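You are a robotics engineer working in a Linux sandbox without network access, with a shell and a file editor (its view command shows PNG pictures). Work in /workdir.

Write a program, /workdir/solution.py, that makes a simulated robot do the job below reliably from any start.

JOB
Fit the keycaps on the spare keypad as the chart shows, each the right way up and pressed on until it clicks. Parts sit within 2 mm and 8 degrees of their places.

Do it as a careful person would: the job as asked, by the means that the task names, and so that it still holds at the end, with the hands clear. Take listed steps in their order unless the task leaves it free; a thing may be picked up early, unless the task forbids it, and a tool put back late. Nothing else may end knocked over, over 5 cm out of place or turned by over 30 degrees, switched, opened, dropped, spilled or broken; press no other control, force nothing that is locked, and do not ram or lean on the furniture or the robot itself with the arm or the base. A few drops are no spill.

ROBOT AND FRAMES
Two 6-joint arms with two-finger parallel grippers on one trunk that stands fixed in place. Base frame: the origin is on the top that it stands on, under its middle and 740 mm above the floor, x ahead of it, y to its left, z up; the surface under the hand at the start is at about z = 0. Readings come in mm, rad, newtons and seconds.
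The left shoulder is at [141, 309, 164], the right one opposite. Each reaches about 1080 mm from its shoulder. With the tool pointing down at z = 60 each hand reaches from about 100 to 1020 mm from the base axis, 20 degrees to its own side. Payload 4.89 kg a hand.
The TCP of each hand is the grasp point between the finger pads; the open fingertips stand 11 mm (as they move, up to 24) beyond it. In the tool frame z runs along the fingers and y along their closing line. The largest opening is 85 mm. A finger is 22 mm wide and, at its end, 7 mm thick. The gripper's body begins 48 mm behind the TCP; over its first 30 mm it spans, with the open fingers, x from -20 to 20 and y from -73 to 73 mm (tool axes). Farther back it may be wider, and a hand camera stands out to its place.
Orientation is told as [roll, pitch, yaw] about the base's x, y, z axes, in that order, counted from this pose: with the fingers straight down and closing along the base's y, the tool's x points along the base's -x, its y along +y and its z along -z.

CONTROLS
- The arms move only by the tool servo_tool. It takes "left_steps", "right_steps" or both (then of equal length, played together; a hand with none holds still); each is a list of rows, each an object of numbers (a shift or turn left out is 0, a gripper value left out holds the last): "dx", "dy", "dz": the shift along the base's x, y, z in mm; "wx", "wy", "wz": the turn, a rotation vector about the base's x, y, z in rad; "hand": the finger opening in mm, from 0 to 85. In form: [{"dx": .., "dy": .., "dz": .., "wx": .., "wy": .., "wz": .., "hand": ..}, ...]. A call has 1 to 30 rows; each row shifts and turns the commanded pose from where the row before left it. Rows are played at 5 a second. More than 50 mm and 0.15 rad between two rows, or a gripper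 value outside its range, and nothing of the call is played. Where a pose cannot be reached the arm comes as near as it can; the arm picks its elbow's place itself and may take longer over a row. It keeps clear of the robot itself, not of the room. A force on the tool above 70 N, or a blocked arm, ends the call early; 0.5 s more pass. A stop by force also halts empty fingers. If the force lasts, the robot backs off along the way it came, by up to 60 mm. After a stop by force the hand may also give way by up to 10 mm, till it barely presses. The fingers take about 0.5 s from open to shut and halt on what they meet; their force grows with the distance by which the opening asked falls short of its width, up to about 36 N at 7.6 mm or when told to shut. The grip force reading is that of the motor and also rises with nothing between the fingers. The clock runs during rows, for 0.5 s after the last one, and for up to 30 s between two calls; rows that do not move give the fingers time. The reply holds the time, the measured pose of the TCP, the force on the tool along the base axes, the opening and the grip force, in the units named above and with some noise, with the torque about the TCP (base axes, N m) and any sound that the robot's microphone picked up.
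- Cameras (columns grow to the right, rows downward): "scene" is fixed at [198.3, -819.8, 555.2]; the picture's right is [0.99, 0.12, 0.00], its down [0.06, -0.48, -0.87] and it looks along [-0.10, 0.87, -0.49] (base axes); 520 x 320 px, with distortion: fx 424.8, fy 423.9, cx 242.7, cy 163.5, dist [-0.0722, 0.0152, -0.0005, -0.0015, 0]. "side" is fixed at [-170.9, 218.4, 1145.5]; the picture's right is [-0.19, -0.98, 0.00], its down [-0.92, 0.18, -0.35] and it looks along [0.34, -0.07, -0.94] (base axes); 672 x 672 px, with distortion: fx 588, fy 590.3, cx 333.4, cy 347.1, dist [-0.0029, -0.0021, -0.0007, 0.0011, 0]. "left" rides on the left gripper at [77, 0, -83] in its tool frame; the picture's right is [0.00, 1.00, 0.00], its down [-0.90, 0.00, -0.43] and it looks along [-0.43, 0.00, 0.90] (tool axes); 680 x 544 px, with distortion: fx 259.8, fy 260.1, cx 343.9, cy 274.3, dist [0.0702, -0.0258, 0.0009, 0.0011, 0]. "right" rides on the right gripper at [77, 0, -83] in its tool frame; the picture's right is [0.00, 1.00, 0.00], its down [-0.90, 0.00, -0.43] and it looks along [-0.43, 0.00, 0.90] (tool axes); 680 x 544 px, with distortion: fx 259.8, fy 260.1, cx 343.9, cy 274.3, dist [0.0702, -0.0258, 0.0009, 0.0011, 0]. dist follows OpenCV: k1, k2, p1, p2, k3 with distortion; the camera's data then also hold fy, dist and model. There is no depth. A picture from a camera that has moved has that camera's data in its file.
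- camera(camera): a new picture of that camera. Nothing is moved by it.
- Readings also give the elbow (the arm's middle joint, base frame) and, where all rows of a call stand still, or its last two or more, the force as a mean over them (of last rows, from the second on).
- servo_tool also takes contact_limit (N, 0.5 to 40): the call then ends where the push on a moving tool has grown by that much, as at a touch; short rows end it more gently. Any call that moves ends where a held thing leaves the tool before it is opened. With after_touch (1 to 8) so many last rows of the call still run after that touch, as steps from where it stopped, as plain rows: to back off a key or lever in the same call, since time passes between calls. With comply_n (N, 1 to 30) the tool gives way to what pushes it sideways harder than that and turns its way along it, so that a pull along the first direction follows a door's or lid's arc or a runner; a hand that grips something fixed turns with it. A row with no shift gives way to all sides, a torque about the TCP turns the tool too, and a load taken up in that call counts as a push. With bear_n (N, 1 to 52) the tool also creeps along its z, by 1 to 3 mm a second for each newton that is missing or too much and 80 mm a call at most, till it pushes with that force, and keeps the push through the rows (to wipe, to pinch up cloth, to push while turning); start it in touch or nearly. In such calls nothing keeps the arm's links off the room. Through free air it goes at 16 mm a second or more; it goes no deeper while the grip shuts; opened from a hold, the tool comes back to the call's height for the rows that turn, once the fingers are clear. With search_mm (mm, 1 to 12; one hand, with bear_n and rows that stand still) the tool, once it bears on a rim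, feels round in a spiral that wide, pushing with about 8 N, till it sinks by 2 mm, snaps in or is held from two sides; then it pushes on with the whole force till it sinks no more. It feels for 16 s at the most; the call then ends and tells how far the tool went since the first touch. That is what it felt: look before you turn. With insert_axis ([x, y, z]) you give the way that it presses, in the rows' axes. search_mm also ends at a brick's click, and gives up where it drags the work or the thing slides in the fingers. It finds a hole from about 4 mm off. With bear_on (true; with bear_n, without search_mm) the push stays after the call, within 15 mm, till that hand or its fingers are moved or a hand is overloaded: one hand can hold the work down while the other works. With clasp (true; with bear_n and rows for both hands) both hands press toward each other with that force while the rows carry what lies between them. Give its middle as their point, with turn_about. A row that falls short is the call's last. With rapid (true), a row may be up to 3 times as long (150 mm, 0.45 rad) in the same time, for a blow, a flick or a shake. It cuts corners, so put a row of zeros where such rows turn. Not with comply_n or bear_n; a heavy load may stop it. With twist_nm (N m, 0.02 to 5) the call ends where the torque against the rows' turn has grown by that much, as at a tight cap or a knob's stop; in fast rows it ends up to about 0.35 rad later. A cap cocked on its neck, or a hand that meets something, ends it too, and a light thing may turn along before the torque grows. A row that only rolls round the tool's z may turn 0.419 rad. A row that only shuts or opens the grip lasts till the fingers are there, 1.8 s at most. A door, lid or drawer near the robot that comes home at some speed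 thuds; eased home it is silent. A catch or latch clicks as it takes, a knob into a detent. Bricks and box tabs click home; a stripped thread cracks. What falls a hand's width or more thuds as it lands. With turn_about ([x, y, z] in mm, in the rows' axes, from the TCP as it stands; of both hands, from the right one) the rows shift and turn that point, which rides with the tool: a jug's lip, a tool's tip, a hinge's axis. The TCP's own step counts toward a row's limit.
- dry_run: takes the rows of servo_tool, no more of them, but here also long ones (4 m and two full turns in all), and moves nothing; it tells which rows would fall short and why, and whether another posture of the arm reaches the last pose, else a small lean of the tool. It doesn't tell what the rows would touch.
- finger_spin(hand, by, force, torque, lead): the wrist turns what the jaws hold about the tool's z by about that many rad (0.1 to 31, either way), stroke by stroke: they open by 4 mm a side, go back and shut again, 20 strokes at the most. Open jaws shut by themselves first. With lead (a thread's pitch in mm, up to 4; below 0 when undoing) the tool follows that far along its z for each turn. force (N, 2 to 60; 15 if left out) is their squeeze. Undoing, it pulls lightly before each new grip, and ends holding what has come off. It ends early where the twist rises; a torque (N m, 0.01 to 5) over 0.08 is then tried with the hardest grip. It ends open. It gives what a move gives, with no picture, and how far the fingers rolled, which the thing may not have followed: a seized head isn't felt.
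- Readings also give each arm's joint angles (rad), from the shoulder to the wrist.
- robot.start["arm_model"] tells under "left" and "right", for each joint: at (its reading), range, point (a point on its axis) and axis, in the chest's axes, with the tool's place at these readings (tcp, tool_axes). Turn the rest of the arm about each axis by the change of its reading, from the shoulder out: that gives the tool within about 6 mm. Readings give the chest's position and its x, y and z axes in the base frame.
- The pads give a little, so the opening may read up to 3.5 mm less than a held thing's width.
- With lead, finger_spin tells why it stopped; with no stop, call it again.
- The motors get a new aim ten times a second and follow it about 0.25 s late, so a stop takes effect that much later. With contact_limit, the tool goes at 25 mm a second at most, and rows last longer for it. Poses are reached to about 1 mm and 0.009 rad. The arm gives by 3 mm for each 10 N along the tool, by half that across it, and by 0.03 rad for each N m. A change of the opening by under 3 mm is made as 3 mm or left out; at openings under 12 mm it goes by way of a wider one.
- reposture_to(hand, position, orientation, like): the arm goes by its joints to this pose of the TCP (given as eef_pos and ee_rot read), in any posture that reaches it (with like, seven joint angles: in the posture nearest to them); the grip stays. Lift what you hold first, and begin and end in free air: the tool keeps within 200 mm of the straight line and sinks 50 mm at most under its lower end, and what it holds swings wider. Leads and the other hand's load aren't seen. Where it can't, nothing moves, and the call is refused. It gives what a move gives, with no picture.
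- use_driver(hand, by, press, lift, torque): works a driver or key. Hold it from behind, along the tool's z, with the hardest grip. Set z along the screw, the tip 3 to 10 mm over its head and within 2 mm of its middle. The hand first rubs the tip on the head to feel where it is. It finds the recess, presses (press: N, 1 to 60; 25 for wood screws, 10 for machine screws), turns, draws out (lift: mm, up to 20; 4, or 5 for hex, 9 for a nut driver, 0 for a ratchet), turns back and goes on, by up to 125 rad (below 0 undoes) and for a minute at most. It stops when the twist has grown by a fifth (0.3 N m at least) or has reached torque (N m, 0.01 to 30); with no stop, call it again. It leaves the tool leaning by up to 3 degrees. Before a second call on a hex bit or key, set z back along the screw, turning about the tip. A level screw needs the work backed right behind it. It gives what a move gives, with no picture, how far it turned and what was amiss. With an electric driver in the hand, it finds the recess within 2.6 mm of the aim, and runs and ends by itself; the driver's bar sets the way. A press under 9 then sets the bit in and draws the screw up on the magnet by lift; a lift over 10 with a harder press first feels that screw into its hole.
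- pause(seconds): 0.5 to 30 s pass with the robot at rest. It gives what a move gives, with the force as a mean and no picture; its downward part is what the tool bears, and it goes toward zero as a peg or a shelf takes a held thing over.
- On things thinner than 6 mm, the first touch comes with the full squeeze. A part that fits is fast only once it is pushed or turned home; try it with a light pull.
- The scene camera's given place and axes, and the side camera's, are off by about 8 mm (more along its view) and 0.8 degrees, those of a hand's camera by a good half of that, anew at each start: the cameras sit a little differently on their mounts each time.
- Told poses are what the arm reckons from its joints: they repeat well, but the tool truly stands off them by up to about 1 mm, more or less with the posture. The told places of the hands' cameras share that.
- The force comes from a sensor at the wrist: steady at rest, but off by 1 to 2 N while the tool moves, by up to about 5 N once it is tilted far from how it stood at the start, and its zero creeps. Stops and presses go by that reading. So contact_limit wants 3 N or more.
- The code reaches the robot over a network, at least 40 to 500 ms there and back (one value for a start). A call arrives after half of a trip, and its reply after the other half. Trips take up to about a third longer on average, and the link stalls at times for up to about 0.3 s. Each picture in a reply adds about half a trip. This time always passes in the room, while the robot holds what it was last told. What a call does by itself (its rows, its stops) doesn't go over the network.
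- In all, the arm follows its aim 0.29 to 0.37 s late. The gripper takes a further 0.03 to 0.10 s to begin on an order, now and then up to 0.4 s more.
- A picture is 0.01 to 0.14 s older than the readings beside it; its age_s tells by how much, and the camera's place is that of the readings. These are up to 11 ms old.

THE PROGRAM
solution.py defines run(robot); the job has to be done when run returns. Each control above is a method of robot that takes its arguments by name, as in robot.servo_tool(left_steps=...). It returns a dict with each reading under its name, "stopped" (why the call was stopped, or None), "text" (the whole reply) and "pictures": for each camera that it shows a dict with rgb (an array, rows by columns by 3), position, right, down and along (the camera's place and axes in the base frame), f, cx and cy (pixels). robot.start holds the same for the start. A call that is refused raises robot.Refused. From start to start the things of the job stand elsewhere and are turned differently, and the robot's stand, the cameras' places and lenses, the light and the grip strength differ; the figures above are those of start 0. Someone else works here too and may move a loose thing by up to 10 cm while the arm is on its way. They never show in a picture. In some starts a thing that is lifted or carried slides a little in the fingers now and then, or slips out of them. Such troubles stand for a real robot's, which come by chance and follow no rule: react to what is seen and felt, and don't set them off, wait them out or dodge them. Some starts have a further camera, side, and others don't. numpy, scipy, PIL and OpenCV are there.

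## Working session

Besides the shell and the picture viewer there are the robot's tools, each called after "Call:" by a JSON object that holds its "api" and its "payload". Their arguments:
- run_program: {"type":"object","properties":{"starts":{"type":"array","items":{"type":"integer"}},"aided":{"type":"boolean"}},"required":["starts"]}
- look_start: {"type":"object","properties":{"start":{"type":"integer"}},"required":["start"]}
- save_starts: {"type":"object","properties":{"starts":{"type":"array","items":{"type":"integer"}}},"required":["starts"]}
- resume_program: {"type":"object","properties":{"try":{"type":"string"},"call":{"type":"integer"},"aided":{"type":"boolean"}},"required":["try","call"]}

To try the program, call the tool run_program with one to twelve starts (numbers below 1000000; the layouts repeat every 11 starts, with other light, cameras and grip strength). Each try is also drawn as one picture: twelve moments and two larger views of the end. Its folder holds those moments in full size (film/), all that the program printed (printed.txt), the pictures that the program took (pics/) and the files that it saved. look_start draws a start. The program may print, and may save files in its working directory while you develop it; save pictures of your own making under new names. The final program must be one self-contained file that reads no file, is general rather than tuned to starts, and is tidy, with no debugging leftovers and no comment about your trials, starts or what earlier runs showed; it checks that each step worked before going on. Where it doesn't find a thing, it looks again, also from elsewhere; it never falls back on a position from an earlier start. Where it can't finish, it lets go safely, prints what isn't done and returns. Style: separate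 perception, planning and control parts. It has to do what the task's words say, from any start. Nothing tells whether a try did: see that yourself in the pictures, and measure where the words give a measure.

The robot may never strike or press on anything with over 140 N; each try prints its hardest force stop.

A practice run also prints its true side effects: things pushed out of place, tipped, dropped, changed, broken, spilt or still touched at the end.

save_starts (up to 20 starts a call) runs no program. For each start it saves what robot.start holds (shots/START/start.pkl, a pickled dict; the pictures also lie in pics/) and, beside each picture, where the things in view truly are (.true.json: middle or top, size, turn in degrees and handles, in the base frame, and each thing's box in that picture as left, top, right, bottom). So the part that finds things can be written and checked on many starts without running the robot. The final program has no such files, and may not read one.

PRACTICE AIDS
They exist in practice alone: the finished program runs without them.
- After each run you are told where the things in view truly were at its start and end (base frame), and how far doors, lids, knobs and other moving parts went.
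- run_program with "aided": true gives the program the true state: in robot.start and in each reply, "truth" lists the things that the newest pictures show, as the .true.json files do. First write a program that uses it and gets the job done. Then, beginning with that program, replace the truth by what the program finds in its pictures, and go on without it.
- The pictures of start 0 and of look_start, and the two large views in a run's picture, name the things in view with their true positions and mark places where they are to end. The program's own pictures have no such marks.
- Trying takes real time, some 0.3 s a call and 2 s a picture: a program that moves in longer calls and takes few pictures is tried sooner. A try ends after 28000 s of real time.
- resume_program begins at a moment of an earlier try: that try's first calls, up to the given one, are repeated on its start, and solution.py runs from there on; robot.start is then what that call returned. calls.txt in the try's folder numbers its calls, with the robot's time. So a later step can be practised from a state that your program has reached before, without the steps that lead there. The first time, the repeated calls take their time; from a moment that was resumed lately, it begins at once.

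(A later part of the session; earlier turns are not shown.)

```bash
cd /workdir; wc -l src/*.py; cat src/a_head.py src/b1_view.py
```

```text
  168 src/a_head.py
  112 src/b1_view.py
   55 src/b2_legends.py
   87 src/b3_keypad.py
   46 src/b4_chart.py
  105 src/b5_caps.py
  107 src/b5c_tumbled.py
  103 src/b6_scene.py
  381 src/c_plan.py
  133 src/d_control.py
  348 src/e_job.py
 1645 total
"""Fit the loose keycaps on the spare keypad as its chart shows.

Units are mm, rad and N, in the robot's base frame unless said otherwise.
A pose is a tool's [x, y, z, roll, pitch, yaw]; a frame is a 4x4 matrix.
The frames of the keypad and of a cap have x to the reader's right, y away
from the reader and z up.
"""
import base64
import copy
import functools
import itertools
from dataclasses import dataclass

import cv2
import numpy as np
from scipy.ndimage import map_coordinates
from scipy.optimize import least_squares, linear_sum_assignment
from scipy.sparse.csgraph import dijkstra
from scipy.spatial.transform import Rotation
from scipy.special import ndtr

# =============================================================================
# The parts
# =============================================================================

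NAMES = ("0", "1", "2", "3", "4", "5", "6", "7", "8", "9", "00", "CLR", "DEL", "ENT")
PITCH = 25.0
CAP_WIDTH = 20.0
CAP_HEIGHT = 14.0
STEM_TOP = 36.0
FITTED_TOP = 40.0
STEM_WIDTH = 8.2
KEY_SPACE = ((-48, -48, 0), (48, 48, FITTED_TOP))  # lowest and highest corner
KEYPAD_BOXES = (  # the same for the case, the switches, the card rail and the screw tabs
    ((-86, -80, 0), (66, 66, 22)),
    ((-46, -46, 0), (46, 46, 26)),
    ((-84, -76, 0), (-65, 60, 30)),
    ((-108, -21, 0), (88, 6, 6)),
)
CHART_WIDTH, CHART_LENGTH, CHART_FOOT, CHART_LEAN = 420.0, 300.0, 5.0, np.radians(60)
CHART_PANEL = ((-193.5, 12.5), (51.0, 255.5))  # the dark picture of the keypad on the board
CHART_KEYS, CHART_PITCH = (-71.5, 140.0), 54.5  # middle and pitch of its keys

MIRROR = {"right": np.array([1.0, 1.0, 1.0]), "left": np.array([1.0, -1.0, 1.0])}
ARM_BASE = np.array([60.0, -420.0, 164.0])  # of the right arm; the left one is its mirror image
TIP_REACH = 23.4  # of nearly shut fingers beyond the TCP


def keys_spanned(name):
    """Columns and rows of stems that a cap covers."""
    return {"0": (2, 1), "ENT": (1, 2)}.get(name, (1, 1))


def cap_size(name):
    return np.append(CAP_WIDTH + PITCH * (np.array(keys_spanned(name)) - 1), CAP_HEIGHT)


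def cell_offset(column, row):
    """Place of a cell, in pitches from the middle of the key field; row 0 is the far one."""
    return np.array([column - 1.5, 1.5 - row])


# =============================================================================
# Geometry
# =============================================================================

UP = np.array([0.0, 0.0, 1.0])
TOOL_DOWN = np.diag([-1.0, 1.0, -1.0])
SQUARE = np.array([[1.0, 1.0], [-1.0, 1.0], [-1.0, -1.0], [1.0, -1.0]])
CORNERS = np.array(list(itertools.product((-0.5, 0.5), repeat=3)))
CUBE_TURNS = np.rint(Rotation.create_group("O").as_matrix())


def wrap(angle):
    return (angle + np.pi) % (2 * np.pi) - np.pi


def frame(position, axes=None):
    result = np.eye(4)
    result[:3, 3] = position
    if axes is not None:
        result[:3, :3] = axes
    return result


def level_frames(places):
    """Upright frames for rows of x, y, z and yaw."""
    frames = np.tile(np.eye(4), (len(places), 1, 1))
    frames[:, :3, 3] = places[:, :3]
    frames[:, :3, :3] = Rotation.from_rotvec(places[:, 3:] * [0, 0, 1]).as_matrix()
    return frames


def level_frame(x, y, z, yaw):
    return level_frames(np.array([[x, y, z, yaw]], float))[0]


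def nudge(motion):
    """Frame of a shift and a rotation vector."""
    return frame(motion[:3], cv2.Rodrigues(np.array(motion[3:6], float))[0])


def apply(matrix, points):
    return np.asarray(points, float) @ matrix[:3, :3].T + matrix[:3, 3]


def placed(points, frames):
    """The points as they lie in each of the frames."""
    return points @ frames[:, :3, :3].transpose(0, 2, 1) + frames[:, None, :3, 3]


def inverse(matrix):
    return frame(-matrix[:3, 3] @ matrix[:3, :3], matrix[:3, :3].T)


def yaw_of(matrix):
    return np.arctan2(matrix[1, 0], matrix[0, 0])


def tool_axes(poses):
    return Rotation.from_euler("xyz", np.asarray(poses)[..., 3:]).as_matrix() @ TOOL_DOWN


def tool_frame(pose):
    return frame(pose[:3], tool_axes(pose))


def tool_poses(frames):
    return np.hstack([frames[:, :3, 3], Rotation.from_matrix(frames[:, :3, :3] @ TOOL_DOWN).as_euler("xyz")])


def make_pose(x, y, z, yaw=0.0, pitch=0.0, roll=0.0):
    return np.array([x, y, z, roll, pitch, yaw], float)


def raised(pose, height):
    return pose + [0, 0, height, 0, 0, 0]


def backed(poses, distance):
    """Poses drawn back along the fingers."""
    return np.concatenate([poses[..., :3] - distance * tool_axes(poses)[..., 2], poses[..., 3:]], -1)


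def grid(*axes):
    """All combinations of the given values, one to a row."""
    return np.stack(np.meshgrid(*axes, indexing="ij"), -1).reshape(-1, len(axes)).astype(float)


def box_distance(points, low, high):
    """Signed distance from a box along the axes."""
    low, high = np.asarray(low, float), np.asarray(high, float)
    beyond = np.abs(points - (low + high) / 2) - (high - low) / 2
    return np.linalg.norm(np.maximum(beyond, 0), axis=-1) + np.minimum(beyond.max(-1), 0)


def segment_distance(points, start, end):
    span, offset = end - start, points - start
    share = np.clip((offset * span).sum(-1) / (span * span).sum(-1), 0, 1)
    return np.linalg.norm(offset - share[..., None] * span, axis=-1)


def column_distance(points, x, y, radius, top):
    """Distance from an upright cylinder that stands on the table."""
    outward = np.hypot(points[..., 0] - x, points[..., 1] - y) - radius
    upward = points[..., 2] - top
    return np.hypot(np.maximum(outward, 0), np.maximum(upward, 0)) + np.minimum(np.maximum(outward, upward), 0)


# =============================================================================
# Perception
# =============================================================================

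CAMERA_IN_TOOL = frame((77, 0, -83), np.array([[0, 1, 0], [-0.903, 0, -0.43], [-0.43, 0, 0.903]]).T)
FOCAL_LENGTH, PICTURE_BLUR, FINGERTIP_ROW = 260.0, 0.8, 315  # pixels


class View:
    """A picture of a hand camera; mount is the correction to the camera's told place."""

    def __init__(self, picture, mount):
        self.colour = picture["rgb"].astype(np.float32)
        self.light = self.colour[..., 1].copy()
        axes = np.array([picture["right"], picture["down"], picture["along"]], float).T
        self.told = frame(picture["position"], Rotation.from_matrix(axes).as_matrix())
        self.frame = self.told @ mount
        self.focal = np.array([picture["f"], picture.get("fy", picture["f"])])
        self.centre = np.array([picture["cx"], picture["cy"]])
        self.distortion = picture.get("dist", np.zeros(5))

    def project(self, points, camera=None):
        """Columns and rows of points; those out of the lens's field fall far outside the picture."""
        local = apply(inverse(self.frame if camera is None else camera), points)
        depth = np.maximum(local[..., 2], 1e-3)
        x, y = local[..., 0] / depth, local[..., 1] / depth
        k1, k2, p1, p2, k3 = self.distortion
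        r2 = np.minimum(x * x + y * y, 2.6)
        radial = 1 + r2 * (k1 + r2 * (k2 + r2 * k3))
        bent = [x * radial + 2 * p1 * x * y + p2 * (r2 + 2 * x * x), y * radial + p1 * (r2 + 2 * y * y) + 2 * p2 * x * y]
        return np.clip(np.stack(bent, -1), -9, 9) * self.focal + self.centre

    def sample(self, points):
        """Lightness at points, NaN outside the picture."""
        pixels = self.project(points)
        return map_coordinates(self.light, [pixels[..., 1], pixels[..., 0]], order=1, cval=np.nan)

    def pixel_size(self, point):
        """Length on a level face at the point that one pixel covers, in the coarser direction."""
        steps = self.project(point + np.eye(3)[:2]) - self.project(point)
        return 1 / max(np.linalg.svd(steps, compute_uv=False)[1], 1e-3)

    def blurred(self, pixels):
        view = copy.copy(self)
        view.light = cv2.GaussianBlur(self.light, (0, 0), pixels)
        return view

    def edges(self, blur):
        """Edges as complex numbers: the size (up to 1) tells their sharpness, the angle is twice that of their normal."""
        level = np.log(cv2.GaussianBlur(self.colour, (0, 0), PICTURE_BLUR) + 12)
        slope = cv2.Sobel(level, -1, 1, 0, scale=1 / 8) + 1j * cv2.Sobel(level, -1, 0, 1, scale=1 / 8)
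        field = (slope**2).sum(-1) / ((np.abs(slope) ** 2).sum(-1) + 0.035**2)
        return cv2.GaussianBlur(field.real, (0, 0), blur) + 1j * cv2.GaussianBlur(field.imag, (0, 0), blur)


def in_free_field(camera, points):
    """Which points a hand camera at that frame shows clear of the fingers and the picture's edges."""
    x, y, depth = np.moveaxis(apply(inverse(camera), points), -1, 0)
    return (np.abs(x) < 1.1 * depth) & (y > -0.9 * depth) & (y < 0.1 * depth)


def standardised(values):
    """Rows of values with mean 0 and length 1; NaN counts as the mean."""
    known = ~np.isnan(values)
    values = np.where(known, values, 0)
    values = known * (values - values.sum(-1, keepdims=True) / np.maximum(known.sum(-1, keepdims=True), 1))
    return values / (np.linalg.norm(values, axis=-1, keepdims=True) + 1e-6)


class Pattern:
    """Points of a thing in its own frame, and how light each of them looks; a shaded one ignores soft shadows."""

    def __init__(self, points, shades, shaded=False):
        self.points = np.asarray(points, float)
        x, y, _ = self.points.T
        self.shadows = np.linalg.qr(np.column_stack([x**0, x, y, x * x, x * y, y * y]))[0][:, :6 * shaded]
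        self.shades = self.contrast(np.asarray(shades, float))

    def contrast(self, light):
        light = standardised(light)
        return standardised(light - light @ self.shadows @ self.shadows.T) if self.shadows.size else light

    @classmethod
    def of_groups(cls, *groups):
        return cls(np.vstack([points for points, _ in groups]),
                   np.concatenate([np.full(len(points), shade) for points, shade in groups]))

    def scores(self, view, frames):
        """Correlation with the picture if the thing stood at each of the frames."""
        chunks = np.array_split(frames, 1 + len(frames) * len(self.points) // 300_000)
        return np.concatenate([self.contrast(view.sample(placed(self.points, chunk))) @ self.shades for chunk in chunks])

    def search(self, view, frames):
        scores = self.scores(view, frames)
        return frames[scores.argmax()], scores.max()

    def refine(self, views, start, free):
        """Best frame near the start and its correlation; free lists the shifts (0-2) and turns (3-5) to vary."""
        def moved(values):
            motion = np.zeros(6)
            motion[list(free)] = values - 1
            return start @ nudge(motion * [1, 1, 1, 0.1, 0.1, 0.1])

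        def misfit(values):
            points = apply(moved(values), self.points)
            return np.concatenate([self.contrast(view.sample(points)) - self.shades for view in views])

        fit = least_squares(misfit, np.ones(len(free)), diff_step=0.02, xtol=2e-3, ftol=1e-4, max_nfev=25)
        return moved(fit.x), 1 - fit.cost / len(views)
```

```bash
cd /workdir; cat src/b2_legends.py src/b3_keypad.py src/b4_chart.py
```

```text
# ---- The legends ----

# One-bit PNG of the legends side by side, in the order of NAMES: 18 mm square each, 6 pixels to the mm.
LEGEND_SHEET = """
iVBORw0KGgoAAAANSUhEUgAABegAAABsAQAAAAA5pG9ZAAAI7klEQVR42u1bTYrkyBX+Qil3alF0aVmLgZRvUDsPGLrkE/gKdYReDmYgA3vhXnnmAoa+
yahMg2fnOoAXwjSmluqmwKpGqTcLKaX3QvGkUFfT44UeVJLKULz/v3hSARtssMEGG6yCY/H1aN1YdnFZPx/hnhohi+VL1fDdEBGV7MbDeHFDRFwFlwOO
SyJi+CUtIvsMviMAwBV2/EeO8Dtc6Ltv0+Fr7iy9zj10JrT2wO2zub8FmN4MY8VYKZgDibZgRg2kjsScVgJcPZt7C2Q+PQEvIARzQLf6i7k9I61rdmcX
D1Ss5d5IDV1I5XDBHAXreK+0XZJWPiLZFd8B2OPbtdxH0ge4qdOp6f1GwsQ/BLR8TyKMZ8862wO4mrGawkDc//XAtZZ9pkeqPiVoGRbv171TGbuS+0Tq
MQ8NzRjrfSqZUM8GqjlQTMkvRq2WLnxMlgFiTc3fLHpcp/h15o7Ozm38uMvJjqCckABv/SvpRC8pi+ZoLswU7jPczfnDIA4dTcY9WqeT4jTcVwEAawju
uF89pd5oXuc5eT5yJXBUJ375Z7lZ2Phk/pCzlUeFYIY8Zyb6+ZHRixGvk6HjnriHXIsb3n+SxAlKeDfSp+6Hbx+MMRibJUELRTtw/hFAgved7ffh3Oct
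qpEVwVP9VrZReaulRdEs5hKLEZm/4iio99QEP9gIwN87pHXTdXRlQH/cYD9WaHL6viNXN9WiQRyvjpwnUCvT2Ij9psHlgPBAwLHpO1HctDgQbloAe2r3
FXCgBsCBKhiial94dW+buVRdaItmJt23Wl7OhZVGxaSdR/V+lXR/GXYAMrxEBCRJBmBHVLwC6gNRM+BtGKVmzk51UKPg4IjVFa6cygwdRSq9U+opMx3G
iHEwJpAHaOUJkXDamWiqw6tExDqhrJOBtUm5Z3tuTcduNI04zERKzBfjmdsqrT0o3F3loLzaY5leqdP6W3Lrt2F6SoL6H48GrJL8pUfZsyatEzhOXcyZ
2YzTy842eUVIqU3C+gk4PA5sGXy4YETukHCHLpEBFdB6Io9Orm2JM8xFmzlRW1V1ERLyB37D9v7YOfNdDgBFBpxMdq7pOQB8SJ7ifnvFKXw/oytRarNW
86OJVWjRCjlPadEgfeeBVSxlTPWs92bGOUWpzfU+mlQUpWGylZ5U3Hj2177wq+dz9mIeFxe7ZsafZX/RLlEZNdHlroYVodpTBSmMeTuTR3ZWPU8yK1W4
zRqtXOeK9K0iXbQqMTiNQq2fxA+NarI0x3MhopH7KCieurtZpzSpu+NcKW/KndU6jUtbc/tlHnMmjYx/Mo7Pm3DdC/hWL0mxOuGz0grV6Ea8lW7DQoH5
QAD3rAONOZZ4/oSf+pNGK6W+XhiAZBPkMVPHat3v9IIqQ/DCv0CyXr98ueC21XBE6GSOd2QHbw7hvvannXTSUlj+RWCuxE12xGyc2HEuf2e9gZhTKPdG
DWIKThFar9wsT1ZKnyuWv+32RgGkK78nykahcIuvCR0TzteuYm4qtM7vG6iNwr/SOR5Lse12nvF8sbWuFk8YvgNJyw1on/htH2dmeLHDTqr7Xqq3d8wF
6uRzdE8m13unzLFS7rX/Du4EPPQAULIO+cVk8B100vh5IG0wSRdMcb9hD+RE8yyJFsGufopxOXhvE1ytUsXzI8DY2GsKA0Kl+FGCN4zo/QLxh0i1yDnn
LDWsVkkQh1a0xTykPwm34pUhpT+xdPQImk2b/55ir1k0LOs+c6IoFqEY+QWrdZ5aHqonfLTcmv1FfSbSmr7Q+tPeMvc5BYwXFs7bJJTB5tUw6XyaUOLa
nudRS7XFtgGjDS0he7ORbE15v1woSo3c7Ft8Zpc2p6dEC3emgLwOGMc1gzJtDgBxO9eCpHNtTvNsufKZH4zribE0ceZWvITl/kjr7kbxanxhqH1eVkzk
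i8efrxpHyVVolxY2d52f3jDz2WrWpZN+6HD9DXZUA2UKIL/tavRLWAxPGs5RS8EnsnVK1SK90fEXZ/Ev/8PWbmwNUA1Dr3tnqqXoUUiHPc+qcSK2WhaL
9y9xL2YisFXJ1P7poIBoKXen2kD1yZgIp5CcZebbKJ+prfND6a8mkTYgGGNez/BkA/NRpffAZ+2U0VkQcfKt3STVnFd51Mah2U5nONI0Gs03IuNBmVBG
nXSl3CwjsyLwc62N1ySQABXbWZZjn3Yqww+cDz3Zomm7o0/bmaHCyZjsH8D3OKVjr6U+L7CnUB+OxXfxjKhUHd3YQTv2J6Dq3yp7wqcnA+AOMfCO0m6a
xoi/GXVf6NXWLbUzKr0StyVaUoyFpqJzANa4LVoAd50jGbZfTw1Rz6MMzlwptde40LJfidtRxYWR6mB2tZFYYjOrAxrUeLWmM+n1UtwI22ZsneeLP95f
azY6/PBa8PvTyLLqKwBen5ltwoqDBw5E7NH8kb/8eUlEIzX3bdLjQMkQf0HgIK4uObtHgXBP55dVd0RU9Z/BEE07GTtpcy38o5nAA2WqH7mvBuItgKr/
XMf9zEQrW4PH8tRJgUm4HH8r+8913NchI8VzxioCmKp1bktXU/loqgKw69+qa1YcLGYah1a5ytyK1vgkK3oBVlTHjvt2RaSTnrsaNhARLLZOa1r7hLzH
CcA9Pq3lnlbEShvS3pO4yt3mvmKWeBwHoe8BPLpvqARErVVfQJzAo750L9zrXpe+9G0ik4E90F/B/duwSQfps7tG6vituBJ+LuOSVsSoxv0DnoImNrlL
rR6HYhwFHnDSjmE/8hvrj19kFlPIzDiY70aURjjv6LFB8d55FY8hvJHIOS2DDTbYYIMNNthggw20Fq2DahyBDJ2ZWNrrS5crl8p1uwTsKwCmfNd1yEYM
jVLeJ8ulRF9KVy5drdolBUsuiag9/B7rnnimv5ZzqIJNnuP6pz1LsGrs8+Ug+rpabL8m9+3/eb6J/GfntVD+6tyfJywqVF+O7OLsq3JnGeOuanl60P+D
7JGnZ1/u/WfZl4K/fJP+7TxGP5ZAXPaK2ddH+t9f//tqcWbxqrp4d3t+YXDXEW6wwQYbbLDBBhts8JnwCxuXUo9QbpOEAAAAAElFTkSuQmCC
"""
LEGENDS = dict(zip(NAMES, np.hsplit(
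    cv2.imdecode(np.frombuffer(base64.b64decode(LEGEND_SHEET), np.uint8), cv2.IMREAD_GRAYSCALE) / 255.0, len(NAMES))))
DARK_LEGENDS = ("DEL", "ENT")


def legend_shades(name, places, blur):
    """How light the top of a cap looks at places (x, y) when it is blurred by that many mm."""
    picture = cv2.GaussianBlur(LEGENDS[name], (0, 0), 6 * blur, borderType=cv2.BORDER_CONSTANT)
    ink = map_coordinates(picture, [53.5 - 6 * places[..., 1], 53.5 + 6 * places[..., 0]], order=1)
    return -ink if name in DARK_LEGENDS else ink


@functools.cache
def legend_pattern(name, blur, scale=1.0, height=CAP_HEIGHT / 2):
    axis = np.linspace(-8.4, 8.4, 33 if blur < 0.6 else 22)
    places = grid(axis, axis)
    return Pattern(np.column_stack([places * scale, np.full(len(places), height)]), legend_shades(name, places, blur), True)


def pattern_as_seen(name, view, point):
    return legend_pattern(name, round(min(PICTURE_BLUR * view.pixel_size(point), 1.5), 1))


# ---- The keypad ----

STEMS = np.column_stack([PITCH * grid(np.arange(4) - 1.5, np.arange(4) - 1.5), np.full(16, STEM_TOP)])
KEY_FIELD = Pattern.of_groups(
    (np.repeat(STEMS - [0, 0, 3], 3, axis=0), 1.0),
    (grid(PITCH * np.arange(-2, 3), PITCH * np.arange(-1.5, 2), [28]) * [0.97, 1, 1], 0.0),
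    (grid(PITCH * np.arange(-1.5, 2), PITCH * np.arange(-2, 3), [28]) * [1, 0.97, 1], 0.0),
)
LOGO = grid(np.arange(-20, 20.1, 0.5), np.arange(-68, -62.9, 1.0), [22])


def find_key_field(view, near, reach, turn):
    """Frame of the stems, but for quarter turns, sought within reach and turn of a frame; and its score."""
    shifts = np.arange(-reach, reach + 1, 4)
    frames = near @ level_frames(grid(shifts, shifts, [0], np.arange(-turn, turn + 0.01, 0.07)))
    coarse, _ = KEY_FIELD.search(view.blurred(2.5 / view.pixel_size(near[:3, 3])), frames)
    return KEY_FIELD.refine([view.blurred(2.0 / view.pixel_size(coarse[:3, 3]))], coarse, (0, 1, 2, 5))


def face_the_reader(views, keypad):
    """The quarter turn of the keypad's frame that has the maker's name on the reader's side."""
    turned = [keypad @ level_frame(0, 0, 0, k * np.pi / 2) for k in range(4)]

    def lettering(candidate):
        points = apply(candidate, LOGO)
        shown = [view.sample(points) for view in views if in_free_field(view.frame, points).all()]
        return np.median([np.percentile(light, 85) for light in shown]) if shown else 0

    return max(turned, key=lettering)


def stem_faces():
    """Corners of the top, the four bevels and the four sides of a stem, from the middle of its top."""
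    top, shoulder, foot = (np.column_stack([SQUARE * half, np.full(4, z)]) for half, z in ((2.54, 0), (4.1, -1.6), (4.1, -10)))
    walls = [[low[i], low[i - 3], high[i - 3], high[i]] for low, high in ((shoulder, top), (foot, shoulder)) for i in range(4)]
    return np.array([top] + walls)


def locate_stem(view, stem):
    """Pixel of a stem's top, found by fitting its shaded faces near the given frame; None if they do not fit."""
    quads = view.project(apply(stem, stem_faces()))
    edges = np.roll(quads, -1, 1) - quads
    facing = (quads[..., 0] * edges[..., 1] - quads[..., 1] * edges[..., 0]).sum(1) < -1
    quads, edges = quads[facing], edges[facing]
    inward = edges[..., ::-1] * [1, -1] / np.linalg.norm(edges, axis=-1, keepdims=True)
    (left, top), (right, bottom) = (quads.min((0, 1)) - 3).astype(int), (quads.max((0, 1)) + 5).astype(int)
    if min(left, top) < 0 or right > view.light.shape[1] or bottom > view.light.shape[0]:
        return None
    light = view.light[top:bottom, left:right]
    pixels = grid(range(top, bottom), range(left, right))[:, ::-1]
    shift = np.zeros(2)
    for _ in range(6):
        within = ndtr(((pixels[:, None, None] - quads - shift) * inward).sum(-1) / PICTURE_BLUR)
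        cover = np.clip(within[..., :2] + within[..., 2:] - 1, 0, 1).prod(-1)
        basis = np.column_stack([cover, np.ones(len(cover))])
        model = (basis @ np.linalg.lstsq(basis, light.ravel())[0]).reshape(light.shape)
        slopes = [slope.ravel() for slope in np.gradient(model)[::-1]]
        shift -= np.clip(np.linalg.lstsq(np.column_stack([basis, *slopes]), light.ravel())[0][-2:], -1.5, 1.5)
    return view.project(stem[:3, 3]) + shift if (light - model).std() < 0.25 * light.std() else None


def calibrate(views, keypad):
    """Frame of the keypad and correction of the camera's mount that explain the stems in all views, and the misfit."""
    sightings = []
    for view in views:
        field, score = find_key_field(view, keypad, 16, 0.07)
        if score > 0.7:
            shown = STEMS[in_free_field(view.frame, apply(field, STEMS))]
            found = [(stem, locate_stem(view, field @ frame(stem))) for stem in shown]
            found = [pair for pair in found if pair[1] is not None]
            if len(found) >= 6:
                sightings.append((view, *map(np.array, zip(*found))))
    if len(sightings) < 4:
        return keypad, np.eye(4), np.inf

    def unpack(values):
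        return level_frame(*values[:2], 0, values[2]), nudge(values[3:])

    def misfit(values):
        field, mount = unpack(values)
        return np.concatenate([(view.project(apply(field, stems), view.told @ mount) - pixels).ravel()
                               for view, stems, pixels in sightings])

    fit = least_squares(misfit, np.r_[keypad[:2, 3], yaw_of(keypad), np.zeros(6)], loss="soft_l1", f_scale=0.5, x_scale="jac")
    return *unpack(fit.x), np.abs(fit.fun).mean()


# ---- The chart ----

CHART_BOARD = frame((0, 0, CHART_FOOT)) @ nudge([0, 0, 0, CHART_LEAN, 0, 0])


def chart_pattern(spacing, band):
    """The light board and its dark panel within a band about their border, from the middle of the board's foot."""
    places = grid(np.arange(-204, 205, spacing), np.arange(5, CHART_LENGTH - 4, spacing), [0])
    outside = box_distance(places[:, :2], *CHART_PANEL)
    return Pattern(apply(CHART_BOARD, places[np.abs(outside) < band]), ndtr(outside[np.abs(outside) < band] / 2))


def find_chart(view):
    """Frame of the chart's board (x along its foot, y up its face), and the score."""
    frames = level_frames(grid(np.arange(200, 520, 14), np.arange(-350, 300, 14), [0], np.radians(np.arange(-130, -45, 6))))
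    foot, _ = chart_pattern(25, 200).search(view.blurred(6), frames)
    for blur, spacing, band in ((5, 6, 200), (1.5, 2, 6.5)):
        foot, score = chart_pattern(spacing, band).refine([view.blurred(blur)], foot, (0, 1, 5))
    return foot @ CHART_BOARD, score


def read_chart(view, board):
    """Column and row of the middle of each cap, and the score of the worst-read legend."""
    shifts = grid(np.arange(-6, 7, 1.5), np.arange(-6, 7, 1.5))

    def score(name, cell):
        middle = np.array(CHART_KEYS) + CHART_PITCH * cell_offset(*cell)
        frames = board @ level_frames(np.column_stack([middle + shifts, np.zeros((len(shifts), 2))]))
        return max(legend_pattern(name, 0.6, scale, 0.0).search(view, frames)[1] for scale in (2.2, 2.35, 2.5))

    cells, scores, free = {}, [], set(itertools.product(range(4), range(4)))
    small = [name for name in NAMES if keys_spanned(name) == (1, 1)]
    for name in (name for name in NAMES if name not in small):
        step = np.array(keys_spanned(name)) - 1
        pairs = [(cell, tuple(cell + step)) for cell in sorted(free) if tuple(cell + step) in free]
        best, pair = max((score(name, np.mean(pair, 0)), pair) for pair in pairs)
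        cells[name] = tuple(np.mean(pair, 0))
        scores.append(best)
        free -= set(pair)
    free = sorted(free)
    table = np.array([[score(name, cell) for cell in free] for name in small])
    rows, columns = linear_sum_assignment(-table)
    cells.update({small[row]: free[column] for row, column in zip(rows, columns)})
    return cells, min(*scores, *table[rows, columns])
```

```bash
cd /workdir; cat src/b5_caps.py src/b5c_tumbled.py src/b6_scene.py
```

```text
# ---- The loose caps ----

TABLE_LOW, TABLE_HIGH = np.array([-70.0, -560.0]), np.array([480.0, 520.0])  # where caps are sought
LIKELY, SURE = 0.87, 0.94  # correlations with a legend
DISC = np.array([place for place in grid(range(-9, 10), range(-9, 10)) if np.hypot(*place) < 9.1])
TRIALS = [(name, yaw) for name in NAMES for yaw in np.radians(np.arange(0, 360, 15))]
TRIAL_SHADES = standardised(np.array([legend_shades(name, DISC @ level_frame(0, 0, 0, yaw)[:2, :2], 1.1)
                                      for name, yaw in TRIALS])).astype(np.float32)


@dataclass(eq=False)
class Cap:
    """A cap with its frame at its middle.

    The score tells how well its legend was recognised; an examined one was seen from several sides.
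    """
    name: str
    frame: np.ndarray
    score: float = 1.0
    examined: bool = False

    @property
    def middle(self):
        return self.frame[:3, 3]

    @property
    def top(self):
        return apply(self.frame, [0, 0, CAP_HEIGHT / 2])

    @property
    def stands(self):
        """Whether it stands upright on the table."""
        return self.frame[2, 2] > 0.999 and self.middle[2] < CAP_HEIGHT / 2 + 1

    @property
    def on_keypad(self):
        return self.middle[2] - np.abs(self.frame[2, :3]) @ cap_size(self.name) / 2 > 10

    def distance(self, other):
        return np.linalg.norm(self.middle - other.middle)


def table_grid(spacing):
    return grid(*(np.arange(low, high, spacing) for low, high in zip(TABLE_LOW, TABLE_HIGH)), [CAP_HEIGHT])


def legible(camera, points, limit):
    """Which points of the table a camera at that frame shows with pixels under about the limit, in mm."""
    distance = np.linalg.norm(points - camera[:3, 3], axis=-1)
    depth = (points - camera[:3, 3]) @ camera[:3, 2]
    return depth**2 < limit * FOCAL_LENGTH * np.minimum(camera[2, 3] - points[..., 2], depth * depth / distance * 1.3)


def legend_spots(view, scene):
    """Patches of the table that look like a legend: their points, and these points' scores for all trials."""
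    def usable(points):
        return (view.project(points)[:, 1] < FINGERTIP_ROW) & legible(view.frame, points, 1.7)

    coarse = table_grid(20)
    coarse = coarse[usable(coarse) & ~np.isnan(view.sample(coarse))]
    if len(coarse) == 0:
        return []
    xs, ys = (np.arange(values.min() - 30, values.max() + 30) for values in coarse.T[:2])
    points = grid(xs, ys, [CAP_HEIGHT]).reshape(len(xs), len(ys), 3)
    light = cv2.GaussianBlur(np.nan_to_num(view.sample(points)), (0, 0), 0.85)
    detail = cv2.GaussianBlur(np.abs(light - cv2.GaussianBlur(light, (0, 0), 2.5)), (0, 0), 3)
    places = np.argwhere(detail[9:-9, 9:-9] > 0.8 + 0.015 * light[9:-9, 9:-9]) + 9
    places = places[usable(points[tuple(places.T)])]

    def scores(chosen):
        around = chosen[:, None] + DISC.astype(int)
        return standardised(light[around[..., 0], around[..., 1]]).astype(np.float32) @ TRIAL_SHADES.T

    best = np.zeros(light.shape, np.float32)
    for chunk in np.array_split(places, 1 + len(places) // 10_000):
        best[tuple(chunk.T)] = scores(chunk).max(1, initial=0)
    peaks = np.argwhere((best > 0.8) & (best == cv2.dilate(best, np.ones((17, 17)))))
    peaks = peaks[scene.in_sight(view.frame[:3, 3], points[tuple(peaks.T)])]
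    nearby = (places[np.abs(places - peak).max(1) <= 6] for peak in peaks)
    return [(points[tuple(chosen.T)], scores(chosen)) for chosen in nearby]


def find_caps(view, scene):
    """The caps that stand upright on the table."""
    caps = []
    for tops, scores in legend_spots(view, scene):
        readings = {}
        for trial in np.argsort(-scores.max(0))[:8]:
            (name, yaw), top = TRIALS[trial], tops[scores[:, trial].argmax()]
            if name not in readings and scores[:, trial].max() > scores.max() - 0.1:
                start = level_frame(*top[:2], CAP_HEIGHT / 2, yaw)
                fit = pattern_as_seen(name, view, top).refine([view], start, (0, 1, 5))
                readings[name] = Cap(name, *fit)
        caps.append(max(readings.values(), key=lambda cap: cap.score))
    return [cap for cap in caps if cap.score > LIKELY]


def match_cap(view, expected, reach):
    """The cap that shows its legend within reach of where it is expected, at the same height and turn."""
    pattern = pattern_as_seen(expected.name, view, expected.top)
    shifts = np.arange(-reach, reach + 0.1)
    start, _ = pattern.search(view, expected.frame @ level_frames(grid(shifts, shifts, [0], [0])))
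    return Cap(expected.name, *pattern.refine([view], start, (0, 1, 5)))


# ---- Caps that have tumbled ----

BOX_EDGES = np.array([pair for pair in itertools.combinations(range(8), 2) if np.abs(np.subtract(*CORNERS[list(pair)])).sum() == 1])
BOX_SEARCH = (  # blur in pixels, boxes kept, least spacing between them, variants tried of each, and step
    (2.5, 4000, 2, 8, 2.0), (1.5, 600, 3, 16, 1.2), (0.8, 80, 5, 30, 0.6), (0.5, 8, 12, 60, 0.25),
)
RANDOM = np.random.default_rng(0)


def outline_scores(views, fields, size, frames):
    """For each frame, how much of the outline of a box there runs along edges of the pictures."""
    if len(frames) > 5000:
        return np.concatenate([outline_scores(views, fields, size, part) for part in np.array_split(frames, 2)])
    corners, support, length = placed(CORNERS * size, frames), 0, 0
    for view, field in zip(views, fields):
        eye = np.einsum("ni,nij->nj", view.frame[:3, 3] - frames[:, :3, 3], frames[:, :3, :3])
        shown = ((eye * (np.abs(eye) > size / 2))[:, None] * CORNERS[BOX_EDGES].sum(1) > 0).any(-1)
        ends = (view.project(corners) @ [1, 1j]).astype(np.complex64)[:, BOX_EDGES]
        span = ends[..., 1] - ends[..., 0]
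        pixels = ends[..., :1] + span[..., None] * np.float32([0.125, 0.375, 0.625, 0.875]) + (0.5 + 0.5j)
        rows, columns = (np.clip(part, 0, limit - 1).astype(int) for part, limit in zip((pixels.imag, pixels.real), field.shape))
        support -= (shown * (field[rows, columns].mean(-1) * span.conj() ** 2).real / (np.abs(span) + 1e-3)).sum(1)
        length += (shown * np.abs(span)).sum(1)
    return support / length


def fit_boxes(views, scene, size, frames, free):
    """The few best outlines, and their scores, reached from the frames by the free shifts and turns."""
    for blur, count, spacing, variants, step in BOX_SEARCH:
        score = functools.partial(outline_scores, views, [view.edges(blur) for view in views], size)
        frames = frames[np.argsort(-score(frames))[:8 * count]]
        frames = frames[scene.leaves_room_for(size, frames)]
        if len(frames) == 0:
            return frames, np.zeros(0)
        distinct = np.unique(frames[:, :3, 3] // spacing, axis=0, return_index=True)[1]
        frames = frames[np.sort(distinct)[:count]]
        for _ in range(3):
            trials = np.repeat(frames, variants, 0)
            motions = RANDOM.normal(size=(len(trials), 6)) * step * np.isin(range(6), free)
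            motions[::variants] = 0
            trials[:, :3, 3] += motions[:, :3]
            trials[:, :3, :3] = Rotation.from_rotvec(motions[:, 3:] * 1.5 / size.max()).as_matrix() @ trials[:, :3, :3]
            scores = score(trials).reshape(-1, variants)
            frames = trials[np.arange(len(frames)) * variants + scores.argmax(1)]
    return frames, scores.max(1) * scene.leaves_room_for(size, frames)


def boxes_on_table(view, scene, name):
    """Middles of things on the table that have the outline of that cap, lying on any face; the clearest first."""
    size, spots = cap_size(name), table_grid(3) - [0, 0, CAP_HEIGHT / 2]
    spots = spots[in_free_field(view.frame, spots) & legible(view.frame, spots, 1.5)]
    busy = cv2.GaussianBlur(np.abs(view.edges(1.0)), (0, 0), 8)
    spots = spots[map_coordinates(busy, view.project(spots).T[::-1], order=0) > 0.04]
    spots = spots[scene.in_sight(view.frame[:3, 3], spots)]
    if len(spots) == 0:
        return []
    spots = np.repeat(spots, 30, 0)
    frames = level_frames(np.column_stack([spots, RANDOM.uniform(0, 2 * np.pi, len(spots))]))
    frames[:, :3, :3] = frames[:, :3, :3] @ RANDOM.choice(CUBE_TURNS, len(frames))
    frames[:, 2, 3] = np.abs(frames[:, 2, :3]) @ size / 2
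    frames, scores = fit_boxes([view], scene, size, frames, (0, 1, 5))
    return [frames[i, :3, 3] for i in np.argsort(-scores) if scores[i] > 0.5]


@functools.cache
def socket_pattern(name):
    half = cap_size(name) / 2
    places = grid(np.arange(1.5 - half[0], half[0] - 1), np.arange(1.5 - half[1], half[1] - 1), [-half[2]])
    from_socket = np.abs(np.abs(places) - (half - CAP_WIDTH / 2))[:, :2].max(1)
    return Pattern(places, ndtr((from_socket - STEM_WIDTH / 2) / 0.8))


def orient(views, name, box):
    """The cap that fills a box, turned so that its legend or its sockets show best."""
    def evidence(candidate):
        shifted = candidate @ level_frames(grid(range(-2, 3), range(-2, 3), [0], [0]))
        eyes = apply(inverse(candidate), [view.frame[:3, 3] for view in views])
        return max(((legend_pattern(name, 0.7) if eye[2] > 0 else socket_pattern(name)).search(view, shifted)[1]
                    for view, eye in zip(views, eyes) if abs(eye[2]) > 0.25 * np.linalg.norm(eye)), default=0)

    size = cap_size(name)
    candidates = [box @ frame(0, turn) for turn in CUBE_TURNS if np.allclose(np.abs(turn) @ size, size)]
    return max((Cap(name, candidate, evidence(candidate)) for candidate in candidates), key=lambda cap: cap.score)


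def laid_flat(box, size):
    """The frame of a box laid exactly on the table, if it nearly lies so."""
    axis = np.abs(box[2, :3]).argmax()
    normal = box[:3, axis] * np.sign(box[2, axis])
    if normal[2] < 0.98 or abs(box[2, 3] - size[axis] / 2) > 2.5:
        return box
    return frame([*box[:2, 3], size[axis] / 2], Rotation.align_vectors(UP, normal)[0].as_matrix() @ box[:3, :3])


def locate_cap(views, scene, name, middle, reach):
    """The cap, lying in any way within reach (along x, y and z) of the middle; None if it is not there."""
    frames = np.tile(np.eye(4), (int(max(8 * np.prod(reach), 30_000)), 1, 1))
    frames[:, :3, 3] = middle + RANDOM.uniform(-1, 1, (len(frames), 3)) * reach
    frames[:, :3, :3] = Rotation.random(len(frames), RANDOM).as_matrix()
    boxes, outlines = fit_boxes(views, scene, cap_size(name), frames, range(6))
    found = [(orient(views, name, box), outline) for box, outline in zip(boxes, outlines) if outline > 0.5]
    found = [(cap.score + 2 * outline, cap.frame) for cap, outline in found]
    merit, box = max(found, key=lambda pair: pair[0], default=(0, None))
    locate_cap.merit = merit
    return Cap(name, laid_flat(box, cap_size(name)), examined=True) if merit > 1.8 else None


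# =============================================================================
# The scene
# =============================================================================

class Scene:
    """What is known of the things on the table."""

    FAILURE_COST = 400

    def __init__(self):
        self.keypad = None
        self.chart = None
        self.cells = {}
        self.loose = []
        self.fitted = set()
        self.failed_grasps = []

    def failure_costs(self, poses):
        """For each tool pose, a cost for the grasps that have failed with the fingers in much the same place."""
        axes, count = tool_axes(poses), np.zeros(len(poses))
        for failed in self.failed_grasps:
            aligned = np.abs((axes * tool_axes(failed)).sum(1)).min(1) > 0.99
            count += aligned & (np.linalg.norm(poses[:, :3] - failed[:3], axis=1) < 4)
        return self.FAILURE_COST * count

    def seat(self, name):
        """Frame of a cap that is fitted in its place."""
        return self.keypad @ frame([*PITCH * cell_offset(*self.cells[name]), FITTED_TOP - CAP_HEIGHT / 2])

    def on_its_stem(self, cap):
        offset = inverse(self.seat(cap.name)) @ cap.frame
        return np.hypot(*offset[:2, 3]) < 3 and abs(offset[2, 3]) < 5.5 and np.trace(offset[:3, :3]) > 2.9

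    def note(self, caps):
        """Takes in caps just seen, in place of what was known of their places and names."""
        for cap in caps:
            rivals = [old for old in self.loose if old.distance(cap) < 16]
            if cap.examined or all(old.stands and (cap.score > SURE or old.score < cap.score) for old in rivals):
                if cap.score > SURE:
                    rivals += [old for old in self.loose if old.name == cap.name and old.score > SURE]
                self.loose = [old for old in self.loose if old not in rivals] + [cap]

    def forget(self, cap):
        self.loose = [old for old in self.loose if old is not cap]

    @staticmethod
    def bases_distance(points, top):
        return np.min([column_distance(points, *(ARM_BASE * mirror)[:2], 75, top) for mirror in MIRROR.values()], 0)

    @staticmethod
    def mast_distance(points):
        """Distance from the robot's camera mast: its foot, its plate and its pole."""
        return np.min([
            column_distance(points, 0, 0, 51, 40),
            column_distance(points, 0, 0, 44, 80),
            box_distance(points, (-125, -28, 79), (75, 28, 98)),
            segment_distance(points, np.array([0, 0, 98.0]), np.array([-200, 0, 920.0])) - 22,
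        ], 0)

    def chart_distance(self, points):
        """Distance from the chart with its stand; until it is found, from wherever it might be."""
        if self.chart is None:
            return box_distance(points, (240, -450, 0), (700, 350, 270))
        board = apply(inverse(self.chart), points)
        return np.max([board[..., 2], np.abs(board[..., 0]) - CHART_WIDTH / 2,
                       points[..., 2] - CHART_FOOT - CHART_LENGTH * np.sin(CHART_LEAN)], 0)

    def keypad_distance(self, points, each_key=False):
        """Distance from the keypad, with its keys taken as one block or each by itself."""
        if self.keypad is None:
            return points[..., 2] - FITTED_TOP
        local = apply(inverse(self.keypad), points)
        keys = self._key_boxes() if each_key else [KEY_SPACE]
        return np.min([box_distance(local, low, high) for low, high in (*KEYPAD_BOXES, *keys)], 0)

    def _key_boxes(self):
        stem = np.array([STEM_WIDTH, STEM_WIDTH, 0]) / 2
        caps = [(apply(inverse(self.keypad), self.seat(name)[:3, 3]), cap_size(name) / 2) for name in self.fitted]
        return [(top * [1, 1, 0] - stem, top + stem) for top in STEMS] + [(at - half, at + half) for at, half in caps]

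    def leaves_room_for(self, size, frames):
        """Which boxes of that size would not lie inside something else that is known."""
        core = placed(CORNERS * (size - 8), frames)
        gaps = [core[..., 2] - 2, self.keypad_distance(core, each_key=True), self.mast_distance(core)]
        gaps += [box_distance(apply(inverse(cap.frame), core), -cap_size(cap.name) / 2, cap_size(cap.name) / 2)
                 for cap in self.loose if cap.score > SURE]
        return np.min(gaps, (0, 2)) > -1

    def in_sight(self, eye, points):
        """Which points are not hidden from the eye by the robot's fixed parts, the keypad or the chart."""
        way = eye + np.linspace(0.05, 0.95, 19)[:, None, None] * (points - eye)
        gaps = [self.mast_distance(way), self.bases_distance(way, 220), self.keypad_distance(way), self.chart_distance(way)]
        return np.min(gaps, (0, 1)) > 1

    def caps_distance(self, points, spare=None):
        distance = np.full(points.shape[:-1], 100.0)
        flat = points.reshape(-1, 3)
        for cap in self.loose:
            if cap is not spare and box_distance(cap.frame[:3, 3], flat.min(0), flat.max(0)) < 50:
                half = cap_size(cap.name) / 2
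                distance = np.minimum(distance, box_distance(apply(inverse(cap.frame), points), -half, half))
        return distance
```

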